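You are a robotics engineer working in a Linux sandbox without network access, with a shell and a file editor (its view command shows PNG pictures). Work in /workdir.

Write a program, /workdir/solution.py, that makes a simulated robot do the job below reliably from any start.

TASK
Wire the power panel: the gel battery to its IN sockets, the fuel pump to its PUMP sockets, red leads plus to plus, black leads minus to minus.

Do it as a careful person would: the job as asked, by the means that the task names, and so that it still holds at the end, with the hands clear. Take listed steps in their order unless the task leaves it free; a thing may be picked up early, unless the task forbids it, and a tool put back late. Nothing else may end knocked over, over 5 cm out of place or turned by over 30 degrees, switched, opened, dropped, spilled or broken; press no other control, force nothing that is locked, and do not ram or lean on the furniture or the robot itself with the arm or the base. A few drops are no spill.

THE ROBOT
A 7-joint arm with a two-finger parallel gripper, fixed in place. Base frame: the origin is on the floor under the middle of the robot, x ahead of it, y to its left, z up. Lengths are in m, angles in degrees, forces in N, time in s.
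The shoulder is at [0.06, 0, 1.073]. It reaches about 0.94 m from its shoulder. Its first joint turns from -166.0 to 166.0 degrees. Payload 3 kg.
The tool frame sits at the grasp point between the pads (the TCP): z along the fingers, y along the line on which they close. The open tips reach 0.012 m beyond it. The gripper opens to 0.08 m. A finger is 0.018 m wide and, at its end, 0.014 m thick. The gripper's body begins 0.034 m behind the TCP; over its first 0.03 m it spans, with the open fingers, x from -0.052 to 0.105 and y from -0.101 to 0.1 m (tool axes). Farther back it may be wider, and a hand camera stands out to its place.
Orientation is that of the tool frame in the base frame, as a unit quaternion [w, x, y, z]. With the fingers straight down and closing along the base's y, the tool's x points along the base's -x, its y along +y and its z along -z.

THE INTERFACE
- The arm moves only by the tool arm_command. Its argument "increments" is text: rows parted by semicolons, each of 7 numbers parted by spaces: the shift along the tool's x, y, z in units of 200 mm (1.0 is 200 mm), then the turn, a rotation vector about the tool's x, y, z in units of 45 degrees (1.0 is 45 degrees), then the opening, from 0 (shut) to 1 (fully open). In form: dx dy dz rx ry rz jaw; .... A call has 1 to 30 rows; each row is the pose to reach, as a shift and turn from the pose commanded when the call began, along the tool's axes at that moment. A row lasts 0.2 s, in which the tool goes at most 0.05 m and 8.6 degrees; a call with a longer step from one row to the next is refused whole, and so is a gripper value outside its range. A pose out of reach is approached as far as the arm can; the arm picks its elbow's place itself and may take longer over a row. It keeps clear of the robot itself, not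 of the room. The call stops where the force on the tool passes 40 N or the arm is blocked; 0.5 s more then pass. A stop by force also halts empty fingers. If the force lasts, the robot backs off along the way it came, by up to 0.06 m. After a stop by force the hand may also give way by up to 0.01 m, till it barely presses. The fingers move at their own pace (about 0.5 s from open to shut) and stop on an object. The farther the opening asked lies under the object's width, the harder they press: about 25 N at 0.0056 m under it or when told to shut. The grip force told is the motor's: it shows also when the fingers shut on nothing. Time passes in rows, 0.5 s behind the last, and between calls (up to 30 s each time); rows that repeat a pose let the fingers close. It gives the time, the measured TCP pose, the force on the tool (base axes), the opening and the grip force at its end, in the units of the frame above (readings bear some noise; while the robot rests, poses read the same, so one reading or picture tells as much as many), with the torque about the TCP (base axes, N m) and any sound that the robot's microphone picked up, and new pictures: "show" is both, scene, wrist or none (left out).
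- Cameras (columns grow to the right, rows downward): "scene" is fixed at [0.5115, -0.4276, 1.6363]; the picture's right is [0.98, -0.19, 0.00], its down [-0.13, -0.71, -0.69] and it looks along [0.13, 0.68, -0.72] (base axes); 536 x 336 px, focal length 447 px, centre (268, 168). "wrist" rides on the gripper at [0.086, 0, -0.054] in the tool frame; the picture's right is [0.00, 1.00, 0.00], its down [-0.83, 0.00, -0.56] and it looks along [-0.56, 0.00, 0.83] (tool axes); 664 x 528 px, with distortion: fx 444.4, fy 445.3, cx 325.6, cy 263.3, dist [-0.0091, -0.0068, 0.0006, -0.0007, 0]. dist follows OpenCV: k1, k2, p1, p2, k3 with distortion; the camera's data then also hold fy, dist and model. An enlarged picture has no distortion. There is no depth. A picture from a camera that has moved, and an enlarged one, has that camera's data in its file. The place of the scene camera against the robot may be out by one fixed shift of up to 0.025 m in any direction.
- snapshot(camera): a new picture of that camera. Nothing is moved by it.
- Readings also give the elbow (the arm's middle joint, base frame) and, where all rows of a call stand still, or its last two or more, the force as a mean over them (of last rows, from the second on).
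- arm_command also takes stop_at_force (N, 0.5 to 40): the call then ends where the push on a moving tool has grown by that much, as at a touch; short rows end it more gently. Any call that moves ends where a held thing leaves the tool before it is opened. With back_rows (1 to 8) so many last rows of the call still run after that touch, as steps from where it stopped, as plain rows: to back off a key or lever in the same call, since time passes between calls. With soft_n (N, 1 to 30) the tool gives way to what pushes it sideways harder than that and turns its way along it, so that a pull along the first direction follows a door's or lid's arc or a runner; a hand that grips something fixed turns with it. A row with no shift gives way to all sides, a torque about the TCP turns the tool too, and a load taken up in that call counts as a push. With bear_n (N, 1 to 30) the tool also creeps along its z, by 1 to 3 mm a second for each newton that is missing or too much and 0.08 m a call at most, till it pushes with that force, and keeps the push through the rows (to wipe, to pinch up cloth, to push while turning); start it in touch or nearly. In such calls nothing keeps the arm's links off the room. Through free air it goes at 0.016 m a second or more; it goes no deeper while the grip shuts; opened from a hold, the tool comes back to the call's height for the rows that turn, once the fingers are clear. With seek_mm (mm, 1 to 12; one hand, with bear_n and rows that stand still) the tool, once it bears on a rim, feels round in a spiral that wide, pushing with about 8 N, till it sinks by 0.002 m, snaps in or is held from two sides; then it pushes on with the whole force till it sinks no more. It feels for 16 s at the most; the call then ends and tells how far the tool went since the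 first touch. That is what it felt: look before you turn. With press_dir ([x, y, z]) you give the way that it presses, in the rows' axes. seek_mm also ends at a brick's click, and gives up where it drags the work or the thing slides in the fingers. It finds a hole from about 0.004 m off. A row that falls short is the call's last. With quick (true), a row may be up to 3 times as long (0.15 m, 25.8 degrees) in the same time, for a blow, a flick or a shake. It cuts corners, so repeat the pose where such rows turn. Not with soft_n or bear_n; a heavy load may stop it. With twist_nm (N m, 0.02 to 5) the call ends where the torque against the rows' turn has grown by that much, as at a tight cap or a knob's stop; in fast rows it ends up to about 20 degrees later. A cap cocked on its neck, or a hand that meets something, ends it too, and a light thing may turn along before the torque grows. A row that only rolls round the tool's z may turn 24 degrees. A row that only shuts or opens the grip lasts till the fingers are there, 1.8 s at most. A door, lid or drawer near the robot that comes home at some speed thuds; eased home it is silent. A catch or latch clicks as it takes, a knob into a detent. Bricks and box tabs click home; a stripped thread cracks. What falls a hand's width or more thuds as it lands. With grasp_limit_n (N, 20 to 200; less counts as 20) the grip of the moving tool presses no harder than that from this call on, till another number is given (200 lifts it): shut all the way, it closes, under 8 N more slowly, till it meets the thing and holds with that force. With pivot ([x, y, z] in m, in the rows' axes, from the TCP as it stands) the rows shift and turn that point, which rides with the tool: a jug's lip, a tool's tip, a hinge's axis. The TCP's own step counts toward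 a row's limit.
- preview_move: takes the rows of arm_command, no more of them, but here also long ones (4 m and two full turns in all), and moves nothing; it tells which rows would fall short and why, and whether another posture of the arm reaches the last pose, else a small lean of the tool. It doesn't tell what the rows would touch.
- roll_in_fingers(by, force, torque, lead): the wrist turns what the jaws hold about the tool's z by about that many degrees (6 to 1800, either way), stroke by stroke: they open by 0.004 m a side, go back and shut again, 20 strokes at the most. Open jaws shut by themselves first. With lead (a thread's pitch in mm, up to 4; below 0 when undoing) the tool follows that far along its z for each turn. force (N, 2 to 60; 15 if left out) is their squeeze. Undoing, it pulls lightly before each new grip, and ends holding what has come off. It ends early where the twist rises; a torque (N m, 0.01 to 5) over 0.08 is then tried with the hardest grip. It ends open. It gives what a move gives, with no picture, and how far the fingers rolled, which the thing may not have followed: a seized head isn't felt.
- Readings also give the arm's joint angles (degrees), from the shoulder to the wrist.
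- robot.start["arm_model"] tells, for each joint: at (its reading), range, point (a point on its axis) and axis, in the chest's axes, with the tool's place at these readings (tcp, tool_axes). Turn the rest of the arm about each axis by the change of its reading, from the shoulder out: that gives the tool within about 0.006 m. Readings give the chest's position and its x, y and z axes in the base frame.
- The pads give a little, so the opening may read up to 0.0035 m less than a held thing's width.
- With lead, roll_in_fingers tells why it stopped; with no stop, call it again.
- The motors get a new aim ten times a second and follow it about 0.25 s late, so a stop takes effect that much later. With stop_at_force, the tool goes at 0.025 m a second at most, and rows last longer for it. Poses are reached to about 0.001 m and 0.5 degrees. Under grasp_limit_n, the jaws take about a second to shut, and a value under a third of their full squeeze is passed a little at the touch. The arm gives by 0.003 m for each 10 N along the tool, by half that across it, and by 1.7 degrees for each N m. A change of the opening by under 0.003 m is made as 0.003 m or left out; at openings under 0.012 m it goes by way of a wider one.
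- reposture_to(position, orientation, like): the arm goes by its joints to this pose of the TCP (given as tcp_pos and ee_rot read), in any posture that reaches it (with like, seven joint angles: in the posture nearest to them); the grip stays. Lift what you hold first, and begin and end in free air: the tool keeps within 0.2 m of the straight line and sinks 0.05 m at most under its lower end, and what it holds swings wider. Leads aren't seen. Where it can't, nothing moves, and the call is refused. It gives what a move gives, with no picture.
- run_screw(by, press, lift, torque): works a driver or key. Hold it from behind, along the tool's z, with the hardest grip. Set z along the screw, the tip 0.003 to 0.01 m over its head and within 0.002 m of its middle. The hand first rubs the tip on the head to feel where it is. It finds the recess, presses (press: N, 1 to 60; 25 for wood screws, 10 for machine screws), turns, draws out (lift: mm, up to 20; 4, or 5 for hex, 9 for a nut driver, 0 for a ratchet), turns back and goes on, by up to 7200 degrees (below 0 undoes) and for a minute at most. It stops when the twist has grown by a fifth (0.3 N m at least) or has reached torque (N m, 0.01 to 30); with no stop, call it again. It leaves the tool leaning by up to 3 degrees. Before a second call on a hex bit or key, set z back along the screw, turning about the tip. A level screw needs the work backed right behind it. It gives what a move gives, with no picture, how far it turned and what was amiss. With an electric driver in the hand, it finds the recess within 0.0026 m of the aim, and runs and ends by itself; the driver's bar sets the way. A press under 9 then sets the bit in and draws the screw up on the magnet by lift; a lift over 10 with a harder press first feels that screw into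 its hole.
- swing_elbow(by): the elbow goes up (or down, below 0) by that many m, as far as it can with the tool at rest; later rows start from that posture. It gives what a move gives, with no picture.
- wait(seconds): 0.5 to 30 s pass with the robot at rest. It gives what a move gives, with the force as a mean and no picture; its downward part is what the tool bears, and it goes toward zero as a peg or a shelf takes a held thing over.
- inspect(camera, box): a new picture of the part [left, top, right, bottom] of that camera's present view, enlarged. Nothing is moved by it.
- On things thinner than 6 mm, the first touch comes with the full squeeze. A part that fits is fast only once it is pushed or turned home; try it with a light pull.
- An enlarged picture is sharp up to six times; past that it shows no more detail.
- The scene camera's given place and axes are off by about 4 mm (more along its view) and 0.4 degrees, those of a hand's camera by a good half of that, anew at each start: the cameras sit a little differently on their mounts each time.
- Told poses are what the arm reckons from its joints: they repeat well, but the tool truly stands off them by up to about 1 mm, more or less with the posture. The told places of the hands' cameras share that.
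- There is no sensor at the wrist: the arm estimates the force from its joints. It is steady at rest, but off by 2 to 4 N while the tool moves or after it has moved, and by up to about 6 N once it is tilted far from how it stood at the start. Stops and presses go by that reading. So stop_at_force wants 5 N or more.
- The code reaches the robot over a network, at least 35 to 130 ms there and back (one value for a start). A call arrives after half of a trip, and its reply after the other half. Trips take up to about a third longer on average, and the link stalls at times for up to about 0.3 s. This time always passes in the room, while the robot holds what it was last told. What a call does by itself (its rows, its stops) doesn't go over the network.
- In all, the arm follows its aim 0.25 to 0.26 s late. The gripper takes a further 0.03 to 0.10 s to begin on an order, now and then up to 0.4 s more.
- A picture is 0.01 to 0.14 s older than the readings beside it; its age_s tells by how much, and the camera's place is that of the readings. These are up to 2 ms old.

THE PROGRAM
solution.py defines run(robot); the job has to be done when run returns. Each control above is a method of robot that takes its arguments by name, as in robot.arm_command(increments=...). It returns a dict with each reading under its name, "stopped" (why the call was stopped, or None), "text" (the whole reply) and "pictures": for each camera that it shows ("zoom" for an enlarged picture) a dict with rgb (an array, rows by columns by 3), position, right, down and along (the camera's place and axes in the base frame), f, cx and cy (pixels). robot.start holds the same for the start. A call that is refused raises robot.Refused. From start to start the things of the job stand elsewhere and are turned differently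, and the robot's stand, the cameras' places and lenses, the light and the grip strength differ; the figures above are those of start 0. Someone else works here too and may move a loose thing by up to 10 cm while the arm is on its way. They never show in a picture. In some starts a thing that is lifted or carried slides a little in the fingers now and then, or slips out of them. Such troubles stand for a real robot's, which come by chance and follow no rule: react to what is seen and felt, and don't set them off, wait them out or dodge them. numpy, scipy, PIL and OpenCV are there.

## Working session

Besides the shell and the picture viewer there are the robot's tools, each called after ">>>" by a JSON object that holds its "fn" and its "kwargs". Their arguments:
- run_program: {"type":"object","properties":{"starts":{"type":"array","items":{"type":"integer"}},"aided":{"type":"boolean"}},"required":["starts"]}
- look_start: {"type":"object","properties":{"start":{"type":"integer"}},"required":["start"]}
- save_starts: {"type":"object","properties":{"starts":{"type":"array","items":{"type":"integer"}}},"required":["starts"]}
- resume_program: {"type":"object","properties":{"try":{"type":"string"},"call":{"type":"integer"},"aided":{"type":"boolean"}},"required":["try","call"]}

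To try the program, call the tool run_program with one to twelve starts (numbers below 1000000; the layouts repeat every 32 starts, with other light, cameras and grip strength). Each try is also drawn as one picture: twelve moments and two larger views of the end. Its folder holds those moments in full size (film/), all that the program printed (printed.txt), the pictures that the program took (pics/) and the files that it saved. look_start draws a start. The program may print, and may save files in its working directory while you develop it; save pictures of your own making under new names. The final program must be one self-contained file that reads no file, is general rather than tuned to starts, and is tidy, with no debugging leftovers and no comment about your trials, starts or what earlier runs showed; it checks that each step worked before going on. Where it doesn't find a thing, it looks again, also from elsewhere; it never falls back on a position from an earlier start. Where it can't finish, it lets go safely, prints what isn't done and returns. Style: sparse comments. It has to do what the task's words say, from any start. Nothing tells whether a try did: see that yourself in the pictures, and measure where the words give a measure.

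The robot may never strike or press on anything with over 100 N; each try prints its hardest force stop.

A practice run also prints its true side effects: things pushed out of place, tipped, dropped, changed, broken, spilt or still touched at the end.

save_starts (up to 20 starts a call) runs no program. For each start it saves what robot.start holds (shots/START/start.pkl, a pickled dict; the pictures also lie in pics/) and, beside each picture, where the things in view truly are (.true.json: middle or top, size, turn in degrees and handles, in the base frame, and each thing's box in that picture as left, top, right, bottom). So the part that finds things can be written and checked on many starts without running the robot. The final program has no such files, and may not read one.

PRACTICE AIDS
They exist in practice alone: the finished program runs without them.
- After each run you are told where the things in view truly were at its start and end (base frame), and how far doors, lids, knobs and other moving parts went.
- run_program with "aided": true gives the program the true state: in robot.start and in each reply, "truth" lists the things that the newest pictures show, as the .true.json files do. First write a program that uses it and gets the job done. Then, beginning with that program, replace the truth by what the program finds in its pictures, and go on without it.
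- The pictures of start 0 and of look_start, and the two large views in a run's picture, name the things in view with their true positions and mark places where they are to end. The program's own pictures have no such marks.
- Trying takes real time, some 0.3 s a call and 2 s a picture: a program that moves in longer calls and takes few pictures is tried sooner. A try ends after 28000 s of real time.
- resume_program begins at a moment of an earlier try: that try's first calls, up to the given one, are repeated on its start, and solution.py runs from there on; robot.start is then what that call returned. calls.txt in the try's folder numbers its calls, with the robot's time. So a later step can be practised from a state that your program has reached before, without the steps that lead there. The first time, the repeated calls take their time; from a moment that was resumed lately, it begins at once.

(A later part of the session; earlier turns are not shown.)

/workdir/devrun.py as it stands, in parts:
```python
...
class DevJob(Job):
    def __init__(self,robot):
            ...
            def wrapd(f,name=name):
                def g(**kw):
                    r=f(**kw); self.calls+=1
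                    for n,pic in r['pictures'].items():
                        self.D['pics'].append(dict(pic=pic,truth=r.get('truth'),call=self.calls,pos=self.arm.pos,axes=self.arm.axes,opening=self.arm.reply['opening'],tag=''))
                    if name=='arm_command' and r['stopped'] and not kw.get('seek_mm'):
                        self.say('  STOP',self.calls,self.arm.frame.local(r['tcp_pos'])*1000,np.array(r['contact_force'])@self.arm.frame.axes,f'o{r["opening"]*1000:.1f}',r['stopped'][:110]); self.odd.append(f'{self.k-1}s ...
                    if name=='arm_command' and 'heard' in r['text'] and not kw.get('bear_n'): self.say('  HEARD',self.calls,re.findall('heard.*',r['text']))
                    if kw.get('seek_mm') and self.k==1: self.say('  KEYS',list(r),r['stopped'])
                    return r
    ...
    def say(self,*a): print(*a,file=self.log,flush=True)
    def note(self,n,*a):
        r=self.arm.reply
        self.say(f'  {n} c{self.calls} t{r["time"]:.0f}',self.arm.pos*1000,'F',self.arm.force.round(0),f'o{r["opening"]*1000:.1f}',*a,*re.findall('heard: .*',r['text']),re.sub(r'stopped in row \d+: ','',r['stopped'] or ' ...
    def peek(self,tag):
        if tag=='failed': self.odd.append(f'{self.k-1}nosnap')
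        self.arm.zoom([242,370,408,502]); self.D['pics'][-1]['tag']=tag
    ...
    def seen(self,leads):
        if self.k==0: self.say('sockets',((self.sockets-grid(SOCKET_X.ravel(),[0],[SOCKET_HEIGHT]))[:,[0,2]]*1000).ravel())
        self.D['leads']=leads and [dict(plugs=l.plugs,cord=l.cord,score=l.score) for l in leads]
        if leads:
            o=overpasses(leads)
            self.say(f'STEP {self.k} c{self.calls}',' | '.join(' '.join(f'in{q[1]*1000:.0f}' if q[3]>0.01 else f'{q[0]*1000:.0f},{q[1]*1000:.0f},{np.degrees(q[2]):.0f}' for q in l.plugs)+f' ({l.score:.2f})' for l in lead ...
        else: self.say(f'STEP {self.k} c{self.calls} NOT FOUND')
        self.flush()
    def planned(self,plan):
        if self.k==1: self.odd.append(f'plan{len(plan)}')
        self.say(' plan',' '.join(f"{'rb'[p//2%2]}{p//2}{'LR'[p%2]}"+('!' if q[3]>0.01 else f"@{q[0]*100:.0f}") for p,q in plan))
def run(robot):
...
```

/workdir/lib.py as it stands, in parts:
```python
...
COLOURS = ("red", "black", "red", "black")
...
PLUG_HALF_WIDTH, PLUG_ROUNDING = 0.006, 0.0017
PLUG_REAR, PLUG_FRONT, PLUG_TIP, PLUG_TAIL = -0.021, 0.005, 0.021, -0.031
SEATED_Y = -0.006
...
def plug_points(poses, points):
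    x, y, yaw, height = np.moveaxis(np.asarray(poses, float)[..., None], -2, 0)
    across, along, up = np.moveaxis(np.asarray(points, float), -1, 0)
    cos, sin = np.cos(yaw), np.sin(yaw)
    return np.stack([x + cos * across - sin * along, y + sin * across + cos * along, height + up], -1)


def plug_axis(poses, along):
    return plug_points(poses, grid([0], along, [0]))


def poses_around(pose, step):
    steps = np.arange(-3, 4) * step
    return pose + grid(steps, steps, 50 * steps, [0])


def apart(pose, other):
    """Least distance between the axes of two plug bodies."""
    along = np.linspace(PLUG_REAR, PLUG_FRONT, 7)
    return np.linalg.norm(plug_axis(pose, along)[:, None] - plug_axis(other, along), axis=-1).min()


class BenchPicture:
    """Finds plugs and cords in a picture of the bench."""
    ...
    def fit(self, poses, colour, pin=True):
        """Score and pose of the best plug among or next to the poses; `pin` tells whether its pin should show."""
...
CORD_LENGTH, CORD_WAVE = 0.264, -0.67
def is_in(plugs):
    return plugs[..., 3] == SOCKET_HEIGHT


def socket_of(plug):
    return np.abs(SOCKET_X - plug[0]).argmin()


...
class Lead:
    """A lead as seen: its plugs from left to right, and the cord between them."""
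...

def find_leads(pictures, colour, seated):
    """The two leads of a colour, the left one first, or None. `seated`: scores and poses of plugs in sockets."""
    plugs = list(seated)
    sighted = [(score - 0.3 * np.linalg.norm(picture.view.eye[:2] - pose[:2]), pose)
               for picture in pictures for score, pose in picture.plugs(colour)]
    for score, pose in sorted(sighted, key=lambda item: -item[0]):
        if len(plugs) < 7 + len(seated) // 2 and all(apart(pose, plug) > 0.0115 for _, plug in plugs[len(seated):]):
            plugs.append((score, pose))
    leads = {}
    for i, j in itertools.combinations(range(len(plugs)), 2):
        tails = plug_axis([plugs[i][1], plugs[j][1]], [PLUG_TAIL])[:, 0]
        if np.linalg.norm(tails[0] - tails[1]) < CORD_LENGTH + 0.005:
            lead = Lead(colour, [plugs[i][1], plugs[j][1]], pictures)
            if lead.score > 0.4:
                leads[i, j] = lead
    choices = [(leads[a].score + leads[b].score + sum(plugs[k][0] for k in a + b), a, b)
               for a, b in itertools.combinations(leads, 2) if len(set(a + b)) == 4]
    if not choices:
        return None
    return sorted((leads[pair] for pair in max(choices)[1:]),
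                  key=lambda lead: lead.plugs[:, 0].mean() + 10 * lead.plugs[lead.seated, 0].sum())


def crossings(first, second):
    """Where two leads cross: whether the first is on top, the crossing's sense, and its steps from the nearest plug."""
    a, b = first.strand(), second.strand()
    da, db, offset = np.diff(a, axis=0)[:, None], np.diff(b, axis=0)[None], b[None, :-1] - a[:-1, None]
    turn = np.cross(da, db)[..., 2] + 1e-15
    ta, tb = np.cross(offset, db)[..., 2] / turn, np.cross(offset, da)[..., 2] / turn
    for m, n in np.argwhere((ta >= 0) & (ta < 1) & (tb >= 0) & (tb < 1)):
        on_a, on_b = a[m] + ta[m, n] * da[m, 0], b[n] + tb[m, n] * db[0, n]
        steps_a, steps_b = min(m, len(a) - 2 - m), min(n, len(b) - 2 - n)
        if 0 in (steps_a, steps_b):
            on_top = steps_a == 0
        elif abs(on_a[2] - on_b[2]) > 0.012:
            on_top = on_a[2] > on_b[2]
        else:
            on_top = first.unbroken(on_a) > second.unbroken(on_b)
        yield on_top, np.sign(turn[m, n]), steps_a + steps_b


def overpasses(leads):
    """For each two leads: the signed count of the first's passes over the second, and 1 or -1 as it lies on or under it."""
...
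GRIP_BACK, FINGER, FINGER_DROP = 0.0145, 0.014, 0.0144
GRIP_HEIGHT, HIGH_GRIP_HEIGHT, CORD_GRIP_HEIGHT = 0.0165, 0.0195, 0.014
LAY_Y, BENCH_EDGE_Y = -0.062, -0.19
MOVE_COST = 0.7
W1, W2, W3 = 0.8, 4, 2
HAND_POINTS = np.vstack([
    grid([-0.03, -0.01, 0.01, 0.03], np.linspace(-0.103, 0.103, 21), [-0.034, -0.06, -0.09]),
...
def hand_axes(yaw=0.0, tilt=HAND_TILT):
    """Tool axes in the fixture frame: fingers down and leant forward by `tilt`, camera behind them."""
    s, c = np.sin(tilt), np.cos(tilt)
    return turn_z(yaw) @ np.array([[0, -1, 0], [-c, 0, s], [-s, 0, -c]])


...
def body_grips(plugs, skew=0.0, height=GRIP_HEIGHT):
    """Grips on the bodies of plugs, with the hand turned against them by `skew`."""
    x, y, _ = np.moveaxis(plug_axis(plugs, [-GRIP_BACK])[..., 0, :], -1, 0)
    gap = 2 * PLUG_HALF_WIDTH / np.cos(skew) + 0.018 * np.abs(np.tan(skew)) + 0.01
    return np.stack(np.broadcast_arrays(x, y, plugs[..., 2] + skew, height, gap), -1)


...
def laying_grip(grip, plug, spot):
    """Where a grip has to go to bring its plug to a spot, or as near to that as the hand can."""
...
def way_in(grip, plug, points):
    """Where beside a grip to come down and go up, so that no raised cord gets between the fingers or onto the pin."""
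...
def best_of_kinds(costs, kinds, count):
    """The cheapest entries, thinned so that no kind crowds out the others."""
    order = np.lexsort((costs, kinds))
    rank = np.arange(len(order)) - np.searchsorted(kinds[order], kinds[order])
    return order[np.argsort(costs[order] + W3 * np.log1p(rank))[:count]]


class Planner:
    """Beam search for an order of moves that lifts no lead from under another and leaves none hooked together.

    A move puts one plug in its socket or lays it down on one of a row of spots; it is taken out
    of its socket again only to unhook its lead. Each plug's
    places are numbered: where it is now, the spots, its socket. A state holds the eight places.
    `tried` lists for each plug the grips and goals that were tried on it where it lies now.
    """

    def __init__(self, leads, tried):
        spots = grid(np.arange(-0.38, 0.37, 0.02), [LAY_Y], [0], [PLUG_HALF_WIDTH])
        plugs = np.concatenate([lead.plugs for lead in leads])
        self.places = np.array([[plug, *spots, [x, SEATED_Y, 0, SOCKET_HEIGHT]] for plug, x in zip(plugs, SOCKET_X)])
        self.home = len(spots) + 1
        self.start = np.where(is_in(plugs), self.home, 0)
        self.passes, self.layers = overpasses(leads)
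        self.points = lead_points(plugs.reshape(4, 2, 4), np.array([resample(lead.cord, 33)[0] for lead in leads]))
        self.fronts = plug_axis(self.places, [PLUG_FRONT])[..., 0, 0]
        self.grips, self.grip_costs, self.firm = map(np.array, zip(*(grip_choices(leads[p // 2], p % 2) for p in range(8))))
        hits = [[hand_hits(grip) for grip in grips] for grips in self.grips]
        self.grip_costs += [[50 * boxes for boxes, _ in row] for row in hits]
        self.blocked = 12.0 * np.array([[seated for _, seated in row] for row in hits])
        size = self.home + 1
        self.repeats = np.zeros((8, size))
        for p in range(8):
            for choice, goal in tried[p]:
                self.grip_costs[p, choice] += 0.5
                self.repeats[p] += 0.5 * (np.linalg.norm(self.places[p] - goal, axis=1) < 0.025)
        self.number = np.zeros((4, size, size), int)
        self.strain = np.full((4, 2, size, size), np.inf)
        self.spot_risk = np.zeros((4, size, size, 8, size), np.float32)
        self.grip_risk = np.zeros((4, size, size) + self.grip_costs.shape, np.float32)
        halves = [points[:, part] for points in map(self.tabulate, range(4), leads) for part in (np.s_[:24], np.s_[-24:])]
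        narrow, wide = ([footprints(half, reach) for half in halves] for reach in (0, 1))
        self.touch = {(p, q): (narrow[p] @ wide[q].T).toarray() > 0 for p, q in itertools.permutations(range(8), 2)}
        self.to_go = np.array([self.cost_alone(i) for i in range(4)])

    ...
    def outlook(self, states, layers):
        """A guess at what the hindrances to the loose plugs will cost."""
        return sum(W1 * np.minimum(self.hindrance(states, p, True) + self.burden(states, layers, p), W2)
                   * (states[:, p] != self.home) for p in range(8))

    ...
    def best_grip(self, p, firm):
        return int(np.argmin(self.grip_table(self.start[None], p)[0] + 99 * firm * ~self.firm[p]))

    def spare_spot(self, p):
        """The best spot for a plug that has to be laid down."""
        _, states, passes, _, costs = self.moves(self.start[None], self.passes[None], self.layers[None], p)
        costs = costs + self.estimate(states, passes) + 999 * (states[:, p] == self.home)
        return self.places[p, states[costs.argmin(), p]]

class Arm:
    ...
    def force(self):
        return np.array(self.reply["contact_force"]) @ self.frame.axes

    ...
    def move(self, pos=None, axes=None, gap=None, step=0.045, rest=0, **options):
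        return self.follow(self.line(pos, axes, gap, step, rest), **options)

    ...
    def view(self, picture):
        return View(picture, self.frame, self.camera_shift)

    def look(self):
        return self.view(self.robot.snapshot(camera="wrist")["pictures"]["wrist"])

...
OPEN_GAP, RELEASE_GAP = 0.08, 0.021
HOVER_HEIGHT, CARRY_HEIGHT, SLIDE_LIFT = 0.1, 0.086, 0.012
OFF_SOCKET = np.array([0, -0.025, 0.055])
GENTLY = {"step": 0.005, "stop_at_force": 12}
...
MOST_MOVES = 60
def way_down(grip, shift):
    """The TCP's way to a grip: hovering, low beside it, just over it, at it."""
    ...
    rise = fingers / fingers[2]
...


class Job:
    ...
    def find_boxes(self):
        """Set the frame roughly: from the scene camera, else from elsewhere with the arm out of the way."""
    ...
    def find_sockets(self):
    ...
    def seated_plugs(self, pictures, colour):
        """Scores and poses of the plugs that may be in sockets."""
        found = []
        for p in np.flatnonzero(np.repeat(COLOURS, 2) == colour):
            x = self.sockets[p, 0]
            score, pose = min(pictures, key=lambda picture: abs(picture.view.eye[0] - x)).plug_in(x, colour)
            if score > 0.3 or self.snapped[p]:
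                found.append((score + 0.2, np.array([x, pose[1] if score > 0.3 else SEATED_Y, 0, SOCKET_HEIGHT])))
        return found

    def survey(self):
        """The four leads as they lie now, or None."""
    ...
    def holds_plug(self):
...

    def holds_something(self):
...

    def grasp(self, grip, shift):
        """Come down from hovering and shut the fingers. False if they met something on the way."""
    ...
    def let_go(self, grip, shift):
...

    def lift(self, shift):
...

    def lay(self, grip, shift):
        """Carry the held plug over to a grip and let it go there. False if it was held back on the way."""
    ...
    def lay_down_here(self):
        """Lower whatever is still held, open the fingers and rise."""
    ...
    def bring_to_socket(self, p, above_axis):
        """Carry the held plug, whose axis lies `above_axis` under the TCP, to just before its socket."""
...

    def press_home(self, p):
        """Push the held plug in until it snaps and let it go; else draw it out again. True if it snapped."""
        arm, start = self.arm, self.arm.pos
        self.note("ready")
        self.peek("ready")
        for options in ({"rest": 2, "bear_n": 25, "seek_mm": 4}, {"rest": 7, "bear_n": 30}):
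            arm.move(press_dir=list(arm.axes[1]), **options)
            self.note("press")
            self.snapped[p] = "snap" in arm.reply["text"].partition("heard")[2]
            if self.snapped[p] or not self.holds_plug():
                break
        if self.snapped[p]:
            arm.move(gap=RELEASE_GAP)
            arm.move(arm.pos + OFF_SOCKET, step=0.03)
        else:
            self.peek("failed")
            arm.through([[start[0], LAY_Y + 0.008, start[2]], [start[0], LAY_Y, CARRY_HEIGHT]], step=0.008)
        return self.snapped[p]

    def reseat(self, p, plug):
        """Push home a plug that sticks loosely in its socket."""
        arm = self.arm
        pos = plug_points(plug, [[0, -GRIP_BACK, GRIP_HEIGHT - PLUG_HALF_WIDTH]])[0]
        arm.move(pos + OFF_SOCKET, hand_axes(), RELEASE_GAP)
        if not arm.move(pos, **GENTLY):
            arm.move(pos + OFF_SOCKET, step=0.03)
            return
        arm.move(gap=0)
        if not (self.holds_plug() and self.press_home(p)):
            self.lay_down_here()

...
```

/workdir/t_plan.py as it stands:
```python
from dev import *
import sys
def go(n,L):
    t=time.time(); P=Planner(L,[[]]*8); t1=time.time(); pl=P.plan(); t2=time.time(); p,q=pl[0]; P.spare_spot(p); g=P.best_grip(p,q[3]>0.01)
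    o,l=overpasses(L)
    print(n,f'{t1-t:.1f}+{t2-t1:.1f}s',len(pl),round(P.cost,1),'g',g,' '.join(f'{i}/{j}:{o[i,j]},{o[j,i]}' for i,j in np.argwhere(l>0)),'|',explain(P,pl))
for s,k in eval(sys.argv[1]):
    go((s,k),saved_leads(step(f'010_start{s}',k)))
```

View /workdir/start0/pics/000_scene.png

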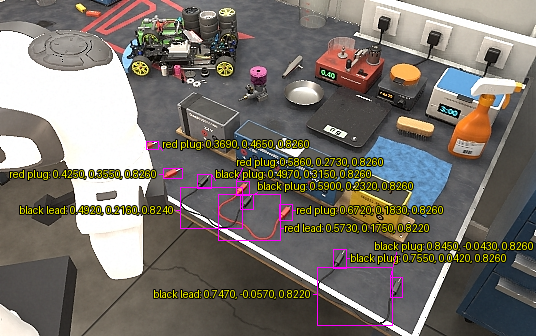

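```bash
cd /workdir && cp -r src src_010b && python - <<'E'
import re
p='src/g_plan.py'; s=open(p).read()
s=s.replace("W1, W2, W3 = 0.8, 4, 2\n","")
s=s.replace("W3 * np.log1p","2 * np.log1p").replace("W1 * np.minimum","0.8 * np.minimum").replace(", p), W2)",", p), 4)")
s=s.replace('''    A move puts one plug in its socket or lays it down on one of a row of spots; it is taken out
    of its socket again only to unhook its lead. Each plug's
    places are numbered: where it is now, the spots, its socket. A state holds the eight places.
    `tried` lists for each plug the grips and goals that were tried on it where it lies now.
''','''    A move puts one plug in its socket or lays it down on one of a row of spots; it is taken out of its
    socket again only to unhook its lead. Each plug's places are numbered: where it is now, the spots, its
    socket. A state holds the eight places. `tried` lists for each plug the grips and goals that were
    tried on it where it lies now.
''')
open(p,'w').write(s)

p='src/f_lead.py'; s=open(p).read()
old=s[s.index('def find_leads'):s.index('def crossings')]
new='''def find_leads(pictures, colour, seated):
    """The two leads of a colour, the left one first, or None. `seated`: scores and poses of plugs in sockets."""
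    plugs = list(seated)
    sighted = [(score - 0.3 * np.linalg.norm(picture.view.eye[:2] - pose[:2]) - 0.3 * (pose[1] > -0.02), pose)
               for picture in pictures for score, pose in picture.plugs(colour)]
    for score, pose in sorted(sighted, key=lambda item: -item[0]):
        if len(plugs) < 7 + len(seated) // 2 and all(apart(pose, plug) > 0.0115 for _, plug in plugs[len(seated):]):
            plugs.append((score, pose))
    leads, scores = {}, {}
    for i, j in itertools.combinations(range(len(plugs)), 2):
        ends = np.array([plugs[i][1], plugs[j][1]])
        if np.linalg.norm(np.diff(plug_axis(ends, [PLUG_TAIL]), axis=0)) < CORD_LENGTH + 0.005:
            lead = Lead(colour, ends, pictures)
            unlikely = lead.seated.all() and socket_of(ends[0]) // 2 != socket_of(ends[1]) // 2
            if lead.score > 0.4:
                leads[i, j], scores[i, j] = lead, lead.score + plugs[i][0] + plugs[j][0] - unlikely
    choices = [(scores[a] + scores[b], a, b) for a, b in itertools.combinations(leads, 2) if len(set(a + b)) == 4]
    if not choices:
        return None
    return sorted((leads[pair] for pair in max(choices)[1:]),
                  key=lambda lead: lead.plugs[:, 0].mean() + 10 * lead.plugs[lead.seated, 0].sum())


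'''
s=s.replace(old,new)
open(p,'w').write(s)

p='src/n_job.py'; s=open(p).read()
s=s.replace('''                found.append((score + 0.2, np.array(''','''                found.append((score + 0.2 + 0.6 * self.snapped[p], np.array(''')
s=s.replace('''"snap" in arm.reply["text"].partition("heard")[2]''','''"snap" in str(arm.reply.get("heard"))''')
old=s[s.index('    def reseat'):]
new='''    def grip_in_socket(self, plug):
        arm = self.arm
        pos = plug_points(plug, [[0, -GRIP_BACK, GRIP_HEIGHT - PLUG_HALF_WIDTH]])[0]
        arm.move(pos + OFF_SOCKET, hand_axes(), RELEASE_GAP)
        if arm.move(pos, **GENTLY):
            arm.move(gap=0)
            self.note("in socket")
            if self.holds_plug():
                return True
        arm.move(gap=RELEASE_GAP)
        arm.move(pos + OFF_SOCKET, step=0.03)
        return False

    def reseat(self, plug):
        """Push home a plug that sticks loosely in its socket."""
        if self.grip_in_socket(plug) and not self.press_home(socket_of(plug)):
            self.lay_down_here()

    def unplug(self, plug, goal, points):
        """Draw a plug out of its socket and lay it down at a spot."""
        arm = self.arm
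        if self.grip_in_socket(plug):
            self.snapped[socket_of(plug)] = False
            arm.move([arm.pos[0], LAY_Y + 0.008, arm.pos[2]], step=0.004)
            self.note("drawn")
            there = body_grips(goal)
            if not (arm.move([arm.pos[0], LAY_Y, CARRY_HEIGHT], **GENTLY) and self.lay(there, way_in(there, goal, points))):
                self.lay_down_here()

    def earlier_tries(self, p, plug):
        """The grips and goals that were tried before on a plug at this same place."""
        return [attempt for kind, place, attempt in self.tried if kind == p % 4 and np.linalg.norm(place - plug[:2]) < 0.012]

    def move_plug(self, planner, p, goal):
        """Move a plug to a spot or into its socket, as far as that goes without force."""
        arm, plug = self.arm, planner.plugs[p]
        others = np.delete(planner.points, p // 2, 0).reshape(-1, 4)
        if is_in(plug):
            self.unplug(plug, goal, others)
            return
        first_try, choice = not self.earlier_tries(p, plug), planner.best_grip(p, is_in(goal))
        self.tried.append((p % 4, plug[:2], (choice, goal)))
        grip = planner.grips[p, choice].copy()
        shift = way_in(grip, plug, planner.points.reshape(-1, 4))
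        arm.move(way_down(grip, shift)[0], hand_axes(grip[2]), grip[4], rest=1)
        score, seen = BenchPicture(arm.look()).fit(poses_around(plug, 0.001), COLOURS[p // 2], False)
        self.note("hover", choice, shift[:2] * 1000, f"{score:.2f}", (seen - plug)[:3] * [1000, 1000, 57])
        if score > 0.3:
            grip[:2] += 0.6 * (seen - plug)[:2]
        elif first_try:
            return
        on_body = grip[3] > CORD_GRIP_HEIGHT
        if not (self.grasp(grip, shift) and (self.holds_plug() if on_body else self.holds_something())):
            self.let_go(grip, shift)
            return
        self.peek("grip")
        above_axis = arm.pos[2] - PLUG_HALF_WIDTH
        free = self.lift(shift)
        if free and is_in(goal):
            free = self.bring_to_socket(p, above_axis)
            if free and self.press_home(p):
                return
            goal = planner.spare_spot(p)
        if free and self.holds_something():
            there = laying_grip(grip, plug, goal)
            if self.lay(there, way_in(there, goal, others)):
                return
        if not (self.holds_something() and self.lay(grip, shift)):
            self.lay_down_here()

    def run(self):
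        """Do the job. Returns what kept it from being done, or None."""
        if not (self.find_boxes() and self.find_sockets()):
            return "the battery, panel and pump weren't found"
        for _ in range(MOST_MOVES):
            leads = self.survey()
            self.seen(leads)
            if leads is None:
                return "the four leads weren't all found"
            plugs = np.concatenate([lead.plugs for lead in leads])
            sockets = {p: socket_of(plugs[p]) for p in np.flatnonzero(is_in(plugs))}
            self.snapped &= np.isin(np.arange(8), [socket for p, socket in sockets.items() if plugs[p, 1] > SEATED_Y - 0.003])
            astray = [p for p, socket in sockets.items() if socket != p]
            unsure = [p for p, socket in sockets.items() if not self.snapped[socket]]
            if astray:
                plug = plugs[astray[0]]
                self.unplug(plug, np.array([plug[0], LAY_Y, 0, PLUG_HALF_WIDTH]), np.zeros((0, 4)))
            elif unsure:
                self.reseat(plugs[unsure[0]])
            elif self.snapped.all():
                return None
            else:
                planner = Planner(leads, [self.earlier_tries(p, plugs[p]) for p in range(8)])
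                plan = planner.plan()
                self.planned(plan, planner)
                if not plan:
                    return "no way was found to move the leads"
                self.move_plug(planner, *plan[0])
        return "the plugs couldn't be got in"
'''
s=s.replace(old,new)
open(p,'w').write(s)
p='src/g_plan.py'; s=open(p).read()
s=s.replace("        plugs = np.concatenate([lead.plugs for lead in leads])\n        self.places","        self.plugs = plugs = np.concatenate([lead.plugs for lead in leads])\n        self.places")
open(p,'w').write(s)
p='devrun.py'; s=open(p).read()
s=s.replace("o=overpasses(leads)","o=overpasses(leads)[0]").replace("def planned(self,plan):","def planned(self,plan,planner):").replace("""for p,q in plan))""","""for p,q in plan),f'cost {planner.cost:.1f}')""")
s=s.replace("if kw.get('seek_mm') and self.k==1: self.say('  KEYS',list(r),r['stopped'])","if kw.get('seek_mm') and self.k<4: self.say('  KEYS',r.get('heard'))")
open(p,'w').write(s)
E
grep -rh KEYS runs/010_start0/log.txt | head -2; ./mk.sh && cat lib.py devrun.py > solution.py && python t_plan.py "[(0,0),(20,10)]"; grep -n "heard" runs/010_start0/calls.txt | head -3
```

```text
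(0, 0) 0.7+1.6s 14 21.1 g 0 1/2:-1,0 | b1L@-18(1.2 h0.0) b1R@-12(1.7 h0.3) r2L@0(0.8 h0.0) b1R!(0.8 h0.0) r0L@-28(1.7 h0.0) b1L!(0.7 h0.0) r0R!(4.1 h0.0) r0L!(0.8 h0.0) b3R@30(1.0 h0.0) r2R@16(1.0 h0.0) r2L!(1.1 h0.0) r2R!(0.8 h0.0) b3L!(4.7 h0.8) b3R!(0.7 h0.0)
(20, 10) 0.7+1.7s 13 30.7 g 0 2/1:-1,-1 | r2L@-8(9.2 h4.8) b1L@-18(1.7 h0.1) b1R@-14(7.2 h0.0) r2L@0(0.9 h0.0) b1R!(0.8 h0.0) r0L!(1.2 h0.0) b3L!(1.2 h0.0) b1L!(0.8 h0.1) r0R!(3.0 h0.8) r2R@16(1.3 h0.0) r2L!(1.1 h0.0) r2R!(1.1 h0.4) b3R!(1.2 h0.0)
```

```bash
cd /workdir && grep -rh KEYS runs/010_start*/log.txt | head -2; grep -rh "heard" runs/010_start0/log.txt | head -2
```

```text
  KEYS ['stopped', 'text', 'time', 'tcp_pos', 'ee_rot', 'contact_force', 'mean force', 'moment', 'opening', 'grip_force', 'joint angles', 'elbow', "joints allow a turn about the tool's z of", 'the tool went since the first touch', 'chest position', 'chest axes', 'heard', 'stopped in row 3', 'truth', 'pictures'] stopped in row 3: it sank and bears again, or is held from two sides; the commanded pose is now the measured one
  KEYS ['stopped', 'text', 'time', 'tcp_pos', 'ee_rot', 'contact_force', 'mean force', 'moment', 'opening', 'grip_force', 'joint angles', 'elbow', "joints allow a turn about the tool's z of", 'the tool went since the first touch', 'chest position', 'chest axes', 'heard', 'stopped in row 3', 'truth', 'pictures'] stopped in row 3: it sank and bears again, or is held from two sides; the commanded pose is now the measured one
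  press c97 t168 [-62.4 -20.2  58.3] F [-2. -3. -2.] o11.2 heard: snap it sank and bears again, or 
  press c116 t201 [-187.8  -19.7   59.1] F [-1. -4.  1.] o11.2 heard: snap it sank and bears again, or 
```

>>> {"fn": "run_program", "kwargs": {"starts": [35,48,51,52,55,33,34,36,37,38,40,41], "aided": true}}

```text
start 35: the program ran to its end; ended at 789 s after 442 calls; force stops 0; side effects: none; picture: runs/011_start35/film.png
truly, at the start (base frame, m): red lead middle [0.221, 0.359, 0.819]; red plug middle [0.216, 0.458, 0.826], turned -36.0 degrees; red plug middle [0.316, 0.385, 0.826], turned -36.0 degrees; black lead middle [0.477, 0.183, 0.823]; black plug middle [0.494, 0.279, 0.826], turned -49.0 degrees; black plug middle [0.575, 0.186, 0.826], turned -48.0 degrees; red lead middle [0.512, 0.149, 0.824]; red plug middle [0.518, 0.248, 0.826], turned -41.0 degrees; red plug middle [0.61, 0.165, 0.826], turned -42.0 degrees; black lead middle [0.651, -0.006, 0.822]; black plug middle [0.607, 0.083, 0.826], turned -12.0 degrees; black plug middle [0.728, 0.056, 0.826], turned -12.0 degrees
truly, at the end (base frame, m): red lead middle [0.391, 0.371, 0.868]; red plug middle [0.402, 0.468, 0.868], turned -45.0 degrees; red plug middle [0.49, 0.38, 0.868], turned -45.0 degrees; black lead middle [0.497, 0.2, 0.835]; black plug middle [0.533, 0.222, 0.828], turned -80.0 degrees; black plug middle [0.561, 0.185, 0.827], turned 52.0 degrees; red lead middle [0.591, 0.16, 0.847]; red plug middle [0.587, 0.199, 0.827], turned -64.0 degrees; red plug middle [0.72, 0.15, 0.868], turned -46.0 degrees; black lead middle [0.697, -0.011, 0.822]; black plug middle [0.717, 0.075, 0.826], turned -49.0 degrees; black plug middle [0.758, 0.03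, 0.826], turned -13.0 degrees; shop rag middle [0.869, 0.28, 0.823], its own corners [[0.726, 0.275, 0.823], [0.869, 0.139, 0.823], [1.006, 0.282, 0.824], [0.864, 0.418, 0.823]], 100% lying open; bench scale middle [0.81, 0.506, 0.829], turned -45.0 degrees
truly, parts that move: bench scale tare button slides from 0 (shut) to 2 (open) mm: -0 at the start, -0 to -0 on the way, -0 at the end; front left steering knuckle turns from -18 (shut) to 18 (open) degrees: -0 at the start, -0 to -0 on the way, -0 at the end
the plugs couldn't be got in [1 1 0 0 0 1 0 0] moves 23 plan21 10stop 23stop

start 48: the program ran to its end; ended at 623 s after 372 calls; force stops 0; side effects: none; picture: runs/011_start48/film.png
truly, at the start (base frame, m): red lead middle [0.317, 0.437, 0.822]; red plug middle [0.359, 0.526, 0.826], turned -64.0 degrees; red plug middle [0.414, 0.415, 0.826], turned -64.0 degrees; black lead middle [0.451, 0.221, 0.823]; black plug middle [0.463, 0.319, 0.826], turned -46.0 degrees; black plug middle [0.55, 0.23, 0.826], turned -46.0 degrees; red lead middle [0.5, 0.204, 0.822]; red plug middle [0.541, 0.294, 0.826], turned -63.0 degrees; red plug middle [0.597, 0.183, 0.826], turned -63.0 degrees; black lead middle [0.662, 0.046, 0.822]; black plug middle [0.654, 0.145, 0.826], turned -34.0 degrees; black plug middle [0.757, 0.076, 0.826], turned -34.0 degrees
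truly, at the end (base frame, m): red lead middle [0.462, 0.37, 0.862]; red plug middle [0.472, 0.468, 0.868], turned -45.0 degrees; red plug middle [0.561, 0.38, 0.868], turned -45.0 degrees; black lead middle [0.487, 0.346, 0.859]; black plug middle [0.496, 0.444, 0.868], turned -45.0 degrees; black plug middle [0.585, 0.356, 0.868], turned -45.0 degrees; red lead middle [0.686, 0.15, 0.853]; red plug middle [0.695, 0.245, 0.868], turned -45.0 degrees; red plug middle [0.79, 0.15, 0.868], turned -45.0 degrees; black lead middle [0.714, 0.122, 0.855]; black plug middle [0.719, 0.221, 0.868], turned -45.0 degrees; black plug middle [0.814, 0.126, 0.868], turned -45.0 degrees; nitro engine middle [0.628, 0.647, 0.865], turned -65.0 degrees
truly, parts that move: bench scale tare button slides from 0 (shut) to 2 (open) mm: -0 at the start, -0 to -0 on the way, -0 at the end
None [1 1 1 1 1 1 1 1] moves 20 plan12 9nosnap

start 51: the program ran to its end; ended at 917 s after 498 calls; force stops 0; side effects: none; picture: runs/011_start51/film.png
truly, at the start (base frame, m): red lead middle [0.22, 0.431, 0.822]; red plug middle [0.191, 0.525, 0.826], turned -22.0 degrees; red plug middle [0.306, 0.479, 0.826], turned -22.0 degrees; black lead middle [0.428, 0.234, 0.822]; black plug middle [0.437, 0.332, 0.826], turned -44.0 degrees; black plug middle [0.526, 0.246, 0.826], turned -44.0 degrees; red lead middle [0.457, 0.141, 0.82]; red plug middle [0.446, 0.239, 0.826], turned -33.0 degrees; red plug middle [0.551, 0.172, 0.826], turned -32.0 degrees; black lead middle [0.679, 0.022, 0.822]; black plug middle [0.642, 0.113, 0.826], turned -16.0 degrees; black plug middle [0.761, 0.078, 0.826], turned -16.0 degrees
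truly, at the end (base frame, m): red lead middle [0.354, 0.405, 0.848]; red plug middle [0.366, 0.503, 0.868], turned -45.0 degrees; red plug middle [0.454, 0.415, 0.868], turned -45.0 degrees; black lead middle [0.37, 0.356, 0.852]; black plug middle [0.359, 0.436, 0.828], turned -42.0 degrees; black plug middle [0.478, 0.391, 0.868], turned -45.0 degrees; red lead middle [0.583, 0.18, 0.86]; red plug middle [0.589, 0.281, 0.868], turned -45.0 degrees; red plug middle [0.684, 0.185, 0.868], turned -45.0 degrees; black lead middle [0.607, 0.156, 0.862]; black plug middle [0.613, 0.257, 0.868], turned -45.0 degrees; black plug middle [0.708, 0.161, 0.868], turned -45.0 degrees; nitro engine middle [0.522, 0.683, 0.865], turned -65.0 degrees; clutch shoe middle [0.368, 0.787, 0.822], turned -6.0 degrees; pinion gear middle [0.328, 0.809, 0.824], turned -45.0 degrees; clutch shoe middle [0.351, 0.807, 0.822], turned -9.0 degrees
truly, parts that move: bench scale tare button slides from 0 (shut) to 2 (open) mm: -0 at the start, -0 to -0 on the way, -0 at the end; degreaser spray trigger turns from 0 (shut) to 20 (open) degrees: -0 at the start, -0 to -0 on the way, -0 at the end
the plugs couldn't be got in [1 1 0 1 1 1 1 1] moves 23 plan16 15nosnap 16nosnap 17nosnap 18nosnap 19nosnap 19stop 20nosnap 21nosnap 22nosnap 23nosnap

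start 52: the program ran to its end; ended at 402 s after 238 calls; force stops 0; side effects: none; picture: runs/011_start52/film.png
truly, at the start (base frame, m): red lead middle [0.43, 0.311, 0.821]; red plug middle [0.443, 0.409, 0.826], turned -47.0 degrees; red plug middle [0.528, 0.318, 0.826], turned -47.0 degrees; black lead middle [0.564, 0.249, 0.823]; black plug middle [0.576, 0.355, 0.826], turned -46.0 degrees; black plug middle [0.662, 0.266, 0.826], turned -46.0 degrees; red lead middle [0.609, 0.202, 0.822]; red plug middle [0.61, 0.301, 0.826], turned -39.0 degrees; red plug middle [0.706, 0.223, 0.826], turned -39.0 degrees; black lead middle [0.789, -0.003, 0.822]; black plug middle [0.767, 0.093, 0.826], turned -26.0 degrees; black plug middle [0.879, 0.039, 0.826], turned -26.0 degrees
truly, at the end (base frame, m): red lead middle [0.53, 0.372, 0.861]; red plug middle [0.543, 0.468, 0.868], turned -45.0 degrees; red plug middle [0.631, 0.38, 0.868], turned -45.0 degrees; black lead middle [0.558, 0.338, 0.859]; black plug middle [0.567, 0.444, 0.868], turned -45.0 degrees; black plug middle [0.655, 0.356, 0.868], turned -45.0 degrees; red lead middle [0.76, 0.144, 0.86]; red plug middle [0.766, 0.245, 0.868], turned -45.0 degrees; red plug middle [0.861, 0.15, 0.868], turned -45.0 degrees; black lead middle [0.784, 0.12, 0.862]; black plug middle [0.79, 0.221, 0.868], turned -45.0 degrees; black plug middle [0.885, 0.126, 0.868], turned -45.0 degrees; shop rag middle [1.011, 0.28, 0.823], its own corners [[0.867, 0.275, 0.823], [1.01, 0.139, 0.823], [1.147, 0.282, 0.824], [1.005, 0.418, 0.823]], 100% lying open
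truly, parts that move: bench scale tare button slides from 0 (shut) to 2 (open) mm: -0 at the start, -0 to -0 on the way, -0 at the end
None [1 1 1 1 1 1 1 1] moves 12 plan12

start 55: the program ran to its end; ended at 752 s after 438 calls; force stops 0; side effects: none; picture: runs/011_start55/film.png
truly, at the start (base frame, m): red lead middle [0.346, 0.461, 0.824]; red plug middle [0.326, 0.558, 0.826], turned -28.0 degrees; red plug middle [0.436, 0.5, 0.826], turned -27.0 degrees; black lead middle [0.423, 0.362, 0.823]; black plug middle [0.472, 0.449, 0.826], turned -67.0 degrees; black plug middle [0.518, 0.333, 0.826], turned -68.0 degrees; red lead middle [0.569, 0.22, 0.822]; red plug middle [0.603, 0.315, 0.826], turned -52.0 degrees; red plug middle [0.659, 0.22, 0.826], turned -49.0 degrees; black lead middle [0.628, 0.159, 0.824]; black plug middle [0.631, 0.255, 0.826], turned -43.0 degrees; black plug middle [0.728, 0.178, 0.826], turned -41.0 degrees
truly, at the end (base frame, m): red lead middle [0.381, 0.447, 0.824]; red plug middle [0.367, 0.567, 0.826], turned -15.0 degrees; red plug middle [0.473, 0.454, 0.827], turned -53.0 degrees; black lead middle [0.473, 0.385, 0.844]; black plug middle [0.482, 0.382, 0.828], turned -177.0 degrees; black plug middle [0.585, 0.426, 0.868], turned -45.0 degrees; red lead middle [0.569, 0.22, 0.822]; red plug middle [0.603, 0.315, 0.826], turned -52.0 degrees; red plug middle [0.659, 0.22, 0.826], turned -49.0 degrees; black lead middle [0.713, 0.191, 0.861]; black plug middle [0.719, 0.292, 0.868], turned -45.0 degrees; black plug middle [0.815, 0.196, 0.868], turned -45.0 degrees; nitro engine middle [0.628, 0.718, 0.865], turned -65.0 degrees; bench scale tare button middle [0.858, 0.477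, 0.839], slid to -0.0 (shut 0.0, open 0.002); clutch shoe middle [0.457, 0.843, 0.822], turned -9.0 degrees; pinion gear middle [0.435, 0.844, 0.824], turned -45.0 degrees
truly, parts that move: bench scale tare button slides from 0 (shut) to 2 (open) mm: -0 at the start, -0 to -0 on the way, -0 at the end
the plugs couldn't be got in [0 0 0 1 0 0 1 1] moves 23 plan13 16nosnap

start 33: the program ran to its end; ended at 761 s after 414 calls; force stops 0; side effects: none; picture: runs/011_start33/film.png
truly, at the start (base frame, m): red lead middle [0.252, 0.368, 0.822]; red plug middle [0.299, 0.455, 0.826], turned -67.0 degrees; red plug middle [0.347, 0.34, 0.826], turned -67.0 degrees; black lead middle [0.518, 0.148, 0.822]; black plug middle [0.526, 0.246, 0.826], turned -43.0 degrees; black plug middle [0.616, 0.161, 0.826], turned -43.0 degrees; red lead middle [0.534, 0.077, 0.822]; red plug middle [0.536, 0.176, 0.826], turned -40.0 degrees; red plug middle [0.631, 0.097, 0.826], turned -40.0 degrees; black lead middle [0.79, -0.042, 0.822]; black plug middle [0.758, 0.052, 0.826], turned -20.0 degrees; black plug middle [0.874, 0.009, 0.826], turned -20.0 degrees
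truly, at the end (base frame, m): red lead middle [0.441, 0.37, 0.864]; red plug middle [0.437, 0.433, 0.868], turned -45.0 degrees; red plug middle [0.525, 0.344, 0.868], turned -45.0 degrees; black lead middle [0.456, 0.305, 0.855]; black plug middle [0.461, 0.409, 0.868], turned -45.0 degrees; black plug middle [0.549, 0.32, 0.868], turned -45.0 degrees; red lead middle [0.655, 0.105, 0.859]; red plug middle [0.66, 0.21, 0.868], turned -45.0 degrees; red plug middle [0.755, 0.115, 0.868], turned -45.0 degrees; black lead middle [0.678, 0.085, 0.858]; black plug middle [0.684, 0.186, 0.868], turned -45.0 degrees; black plug middle [0.779, 0.09, 0.868], turned -45.0 degrees; shop rag middle [0.905, 0.244, 0.823], its own corners [[0.761, 0.24, 0.823], [0.904, 0.104, 0.823], [1.041, 0.247, 0.824], [0.899, 0.383, 0.823]], 100% lying open
truly, parts that move: bench scale tare button slides from 0 (shut) to 2 (open) mm: -0 at the start, -0 to -0 on the way, -0 at the end
None [1 1 1 1 1 1 1 1] moves 21 plan15 15nosnap 15stop 16nosnap 19nosnap

start 34: the program ran to its end; ended at 409 s after 246 calls; force stops 0; side effects: none; picture: runs/011_start34/film.png
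truly, at the start (base frame, m): red lead middle [0.35, 0.422, 0.822]; red plug middle [0.403, 0.505, 0.826], turned -71.0 degrees; red plug middle [0.443, 0.388, 0.826], turned -71.0 degrees; black lead middle [0.506, 0.299, 0.822]; black plug middle [0.526, 0.396, 0.826], turned -50.0 degrees; black plug middle [0.605, 0.3, 0.826], turned -50.0 degrees; red lead middle [0.624, 0.163, 0.822]; red plug middle [0.645, 0.26, 0.826], turned -52.0 degrees; red plug middle [0.722, 0.163, 0.826], turned -52.0 degrees; black lead middle [0.793, 0.035, 0.822]; black plug middle [0.782, 0.133, 0.826], turned -33.0 degrees; black plug middle [0.887, 0.066, 0.826], turned -33.0 degrees
truly, at the end (base frame, m): red lead middle [0.497, 0.405, 0.862]; red plug middle [0.508, 0.503, 0.868], turned -45.0 degrees; red plug middle [0.596, 0.415, 0.868], turned -45.0 degrees; black lead middle [0.522, 0.381, 0.86]; black plug middle [0.532, 0.479, 0.868], turned -45.0 degrees; black plug middle [0.62, 0.391, 0.868], turned -45.0 degrees; red lead middle [0.721, 0.18, 0.86]; red plug middle [0.73, 0.281, 0.868], turned -45.0 degrees; red plug middle [0.826, 0.185, 0.868], turned -45.0 degrees; black lead middle [0.751, 0.156, 0.86]; black plug middle [0.754, 0.257, 0.868], turned -45.0 degrees; black plug middle [0.85, 0.161, 0.868], turned -45.0 degrees; nitro engine middle [0.664, 0.683, 0.865], turned -65.0 degrees
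truly, parts that move: bench scale tare button slides from 0 (shut) to 2 (open) mm: -0 at the start, -0 to -0 on the way, -0 at the end
None [1 1 1 1 1 1 1 1] moves 12 plan10 3nosnap

start 36: the program ran to its end; ended at 360 s after 222 calls; force stops 0; side effects: none; picture: runs/011_start36/film.png
truly, at the start (base frame, m): red lead middle [0.351, 0.32, 0.821]; red plug middle [0.331, 0.417, 0.826], turned -27.0 degrees; red plug middle [0.441, 0.361, 0.826], turned -27.0 degrees; black lead middle [0.491, 0.251, 0.822]; black plug middle [0.498, 0.349, 0.826], turned -43.0 degrees; black plug middle [0.589, 0.265, 0.826], turned -43.0 degrees; red lead middle [0.607, 0.101, 0.822]; red plug middle [0.644, 0.192, 0.826], turned -61.0 degrees; red plug middle [0.705, 0.084, 0.826], turned -61.0 degrees; black lead middle [0.76, -0.038, 0.822]; black plug middle [0.8, 0.052, 0.826], turned -63.0 degrees; black plug middle [0.857, -0.058, 0.826], turned -63.0 degrees
truly, at the end (base frame, m): red lead middle [0.498, 0.334, 0.862]; red plug middle [0.508, 0.433, 0.868], turned -45.0 degrees; red plug middle [0.596, 0.344, 0.868], turned -45.0 degrees; black lead middle [0.522, 0.311, 0.859]; black plug middle [0.532, 0.409, 0.868], turned -45.0 degrees; black plug middle [0.62, 0.32, 0.868], turned -45.0 degrees; red lead middle [0.724, 0.108, 0.862]; red plug middle [0.73, 0.21, 0.868], turned -45.0 degrees; red plug middle [0.826, 0.114, 0.868], turned -45.0 degrees; black lead middle [0.749, 0.085, 0.86]; black plug middle [0.754, 0.186, 0.868], turned -45.0 degrees; black plug middle [0.85, 0.09, 0.868], turned -45.0 degrees; nitro engine middle [0.664, 0.612, 0.865], turned -65.0 degrees
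truly, parts that move: bench scale tare button slides from 0 (shut) to 2 (open) mm: -0 at the start, -0 to -0 on the way, -0 at the end
None [1 1 1 1 1 1 1 1] moves 11 plan11

start 37: the program ran to its end; ended at 591 s after 360 calls; force stops 0; side effects: none; picture: runs/011_start37/film.png
truly, at the start (base frame, m): red lead middle [0.281, 0.456, 0.822]; red plug middle [0.299, 0.553, 0.826], turned -49.0 degrees; red plug middle [0.38, 0.459, 0.826], turned -49.0 degrees; black lead middle [0.395, 0.298, 0.822]; black plug middle [0.398, 0.397, 0.826], turned -41.0 degrees; black plug middle [0.492, 0.316, 0.826], turned -41.0 degrees; red lead middle [0.436, 0.272, 0.824]; red plug middle [0.457, 0.369, 0.826], turned -52.0 degrees; red plug middle [0.534, 0.271, 0.826], turned -52.0 degrees; black lead middle [0.543, 0.104, 0.819]; black plug middle [0.574, 0.198, 0.826], turned -57.0 degrees; black plug middle [0.642, 0.094, 0.826], turned -57.0 degrees
truly, at the end (base frame, m): red lead middle [0.392, 0.441, 0.859]; red plug middle [0.401, 0.539, 0.868], turned -45.0 degrees; red plug middle [0.49, 0.451, 0.868], turned -45.0 degrees; black lead middle [0.415, 0.417, 0.862]; black plug middle [0.425, 0.515, 0.868], turned -45.0 degrees; black plug middle [0.514, 0.427, 0.868], turned -45.0 degrees; red lead middle [0.617, 0.217, 0.856]; red plug middle [0.624, 0.316, 0.868], turned -45.0 degrees; red plug middle [0.72, 0.221, 0.868], turned -46.0 degrees; black lead middle [0.643, 0.191, 0.861]; black plug middle [0.648, 0.292, 0.868], turned -45.0 degrees; black plug middle [0.744, 0.197, 0.868], turned -45.0 degrees; shop rag middle [0.869, 0.351, 0.823], its own corners [[0.726, 0.346, 0.823], [0.869, 0.21, 0.823], [1.006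, 0.353, 0.824], [0.864, 0.489, 0.823]], 100% lying open
truly, parts that move: bench scale tare button slides from 0 (shut) to 2 (open) mm: -0 at the start, -0 to -0 on the way, -0 at the end
None [1 1 1 1 1 1 1 1] moves 17 plan12 8nosnap

start 38: the program ran to its end; ended at 574 s after 309 calls; force stops 0; side effects: none; picture: runs/011_start38/film.png
truly, at the start (base frame, m): red lead middle [0.341, 0.463, 0.822]; red plug middle [0.375, 0.556, 0.826], turned -59.0 degrees; red plug middle [0.439, 0.449, 0.826], turned -59.0 degrees; black lead middle [0.491, 0.276, 0.822]; black plug middle [0.524, 0.371, 0.826], turned -60.0 degrees; black plug middle [0.591, 0.258, 0.826], turned -61.0 degrees; red lead middle [0.608, 0.233, 0.824]; red plug middle [0.618, 0.318, 0.826], turned -49.0 degrees; red plug middle [0.712, 0.258, 0.826], turned -45.0 degrees; black lead middle [0.663, 0.156, 0.822]; black plug middle [0.667, 0.256, 0.826], turned -41.0 degrees; black plug middle [0.759, 0.173, 0.826], turned -41.0 degrees
truly, at the end (base frame, m): red lead middle [0.462, 0.441, 0.86]; red plug middle [0.472, 0.539, 0.868], turned -45.0 degrees; red plug middle [0.561, 0.45, 0.868], turned -45.0 degrees; black lead middle [0.486, 0.416, 0.862]; black plug middle [0.496, 0.515, 0.868], turned -45.0 degrees; black plug middle [0.585, 0.426, 0.868], turned -45.0 degrees; red lead middle [0.683, 0.219, 0.849]; red plug middle [0.695, 0.316, 0.868], turned -45.0 degrees; red plug middle [0.79, 0.22, 0.868], turned -45.0 degrees; black lead middle [0.714, 0.198, 0.854]; black plug middle [0.719, 0.292, 0.868], turned -45.0 degrees; black plug middle [0.815, 0.196, 0.868], turned -45.0 degrees; nitro engine middle [0.628, 0.718, 0.865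], turned -65.0 degrees
truly, parts that move: bench scale tare button slides from 0 (shut) to 2 (open) mm: -0 at the start, -0 to -0 on the way, -0 at the end
None [1 1 1 1 1 1 1 1] moves 14 plan11 0stop 10nosnap 11nosnap 12nosnap

start 40: the program ran to its end; ended at 415 s after 245 calls; force stops 0; side effects: none; picture: runs/011_start40/film.png
truly, at the start (base frame, m): red lead middle [0.396, 0.27, 0.823]; red plug middle [0.408, 0.368, 0.826], turned -46.0 degrees; red plug middle [0.494, 0.279, 0.826], turned -46.0 degrees; black lead middle [0.456, 0.255, 0.822]; black plug middle [0.49, 0.347, 0.826], turned -59.0 degrees; black plug middle [0.554, 0.241, 0.826], turned -59.0 degrees; red lead middle [0.598, 0.16, 0.822]; red plug middle [0.618, 0.257, 0.826], turned -50.0 degrees; red plug middle [0.697, 0.161, 0.826], turned -50.0 degrees; black lead middle [0.769, -0.015, 0.822]; black plug middle [0.778, 0.083, 0.826], turned -44.0 degrees; black plug middle [0.868, -0.003, 0.826], turned -44.0 degrees
truly, at the end (base frame, m): black lead middle [0.522, 0.31, 0.862]; black plug middle [0.62, 0.32, 0.868], turned -45.0 degrees; red lead middle [0.725, 0.109, 0.86]; red plug middle [0.73, 0.21, 0.868], turned -45.0 degrees; red plug middle [0.826, 0.114, 0.868], turned -44.0 degrees; black lead middle [0.749, 0.085, 0.862]; black plug middle [0.754, 0.186, 0.868], turned -45.0 degrees; black plug middle [0.85, 0.09, 0.868], turned -45.0 degrees; shop rag middle [0.976, 0.244, 0.823], its own corners [[0.832, 0.24, 0.823], [0.975, 0.104, 0.823], [1.112, 0.247, 0.824], [0.97, 0.383, 0.823]], 100% lying open
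truly, parts that move: bench scale tare button slides from 0 (shut) to 2 (open) mm: -0 at the start, -0 to -0 on the way, -0 at the end
None [1 1 1 1 1 1 1 1] moves 12 plan10 1nosnap

start 41: the program ran to its end; ended at 422 s after 246 calls; force stops 0; side effects: none; picture: runs/011_start41/film.png
truly, at the start (base frame, m): red lead middle [0.228, 0.336, 0.818]; red plug middle [0.246, 0.433, 0.826], turned -49.0 degrees; red plug middle [0.327, 0.339, 0.826], turned -49.0 degrees; black lead middle [0.379, 0.27, 0.822]; black plug middle [0.381, 0.369, 0.826], turned -41.0 degrees; black plug middle [0.476, 0.288, 0.826], turned -40.0 degrees; red lead middle [0.532, 0.154, 0.822]; red plug middle [0.53, 0.253, 0.826], turned -38.0 degrees; red plug middle [0.628, 0.177, 0.826], turned -38.0 degrees; black lead middle [0.753, -0.022, 0.822]; black plug middle [0.706, 0.065, 0.826], turned -11.0 degrees; black plug middle [0.828, 0.042, 0.826], turned -11.0 degrees
truly, at the end (base frame, m): red lead middle [0.391, 0.37, 0.862]; red plug middle [0.402, 0.468, 0.868], turned -45.0 degrees; red plug middle [0.49, 0.38, 0.868], turned -45.0 degrees; black lead middle [0.416, 0.346, 0.859]; black plug middle [0.426, 0.444, 0.868], turned -45.0 degrees; black plug middle [0.514, 0.356, 0.868], turned -45.0 degrees; red lead middle [0.619, 0.144, 0.86]; red plug middle [0.624, 0.245, 0.868], turned -45.0 degrees; red plug middle [0.72, 0.15, 0.868], turned -45.0 degrees; black lead middle [0.643, 0.12, 0.862]; black plug middle [0.648, 0.221, 0.868], turned -45.0 degrees; black plug middle [0.744, 0.126, 0.868], turned -45.0 degrees; shop rag middle [0.869, 0.28, 0.823], its own corners [[0.726, 0.275, 0.823], [0.869, 0.139, 0.823],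 [1.006, 0.282, 0.824], [0.864, 0.418, 0.823]], 100% lying open
truly, parts that move: bench scale tare button slides from 0 (shut) to 2 (open) mm: -0 at the start, -0 to -0 on the way, -0 at the end
None [1 1 1 1 1 1 1 1] moves 12 plan11 6nosnap
```

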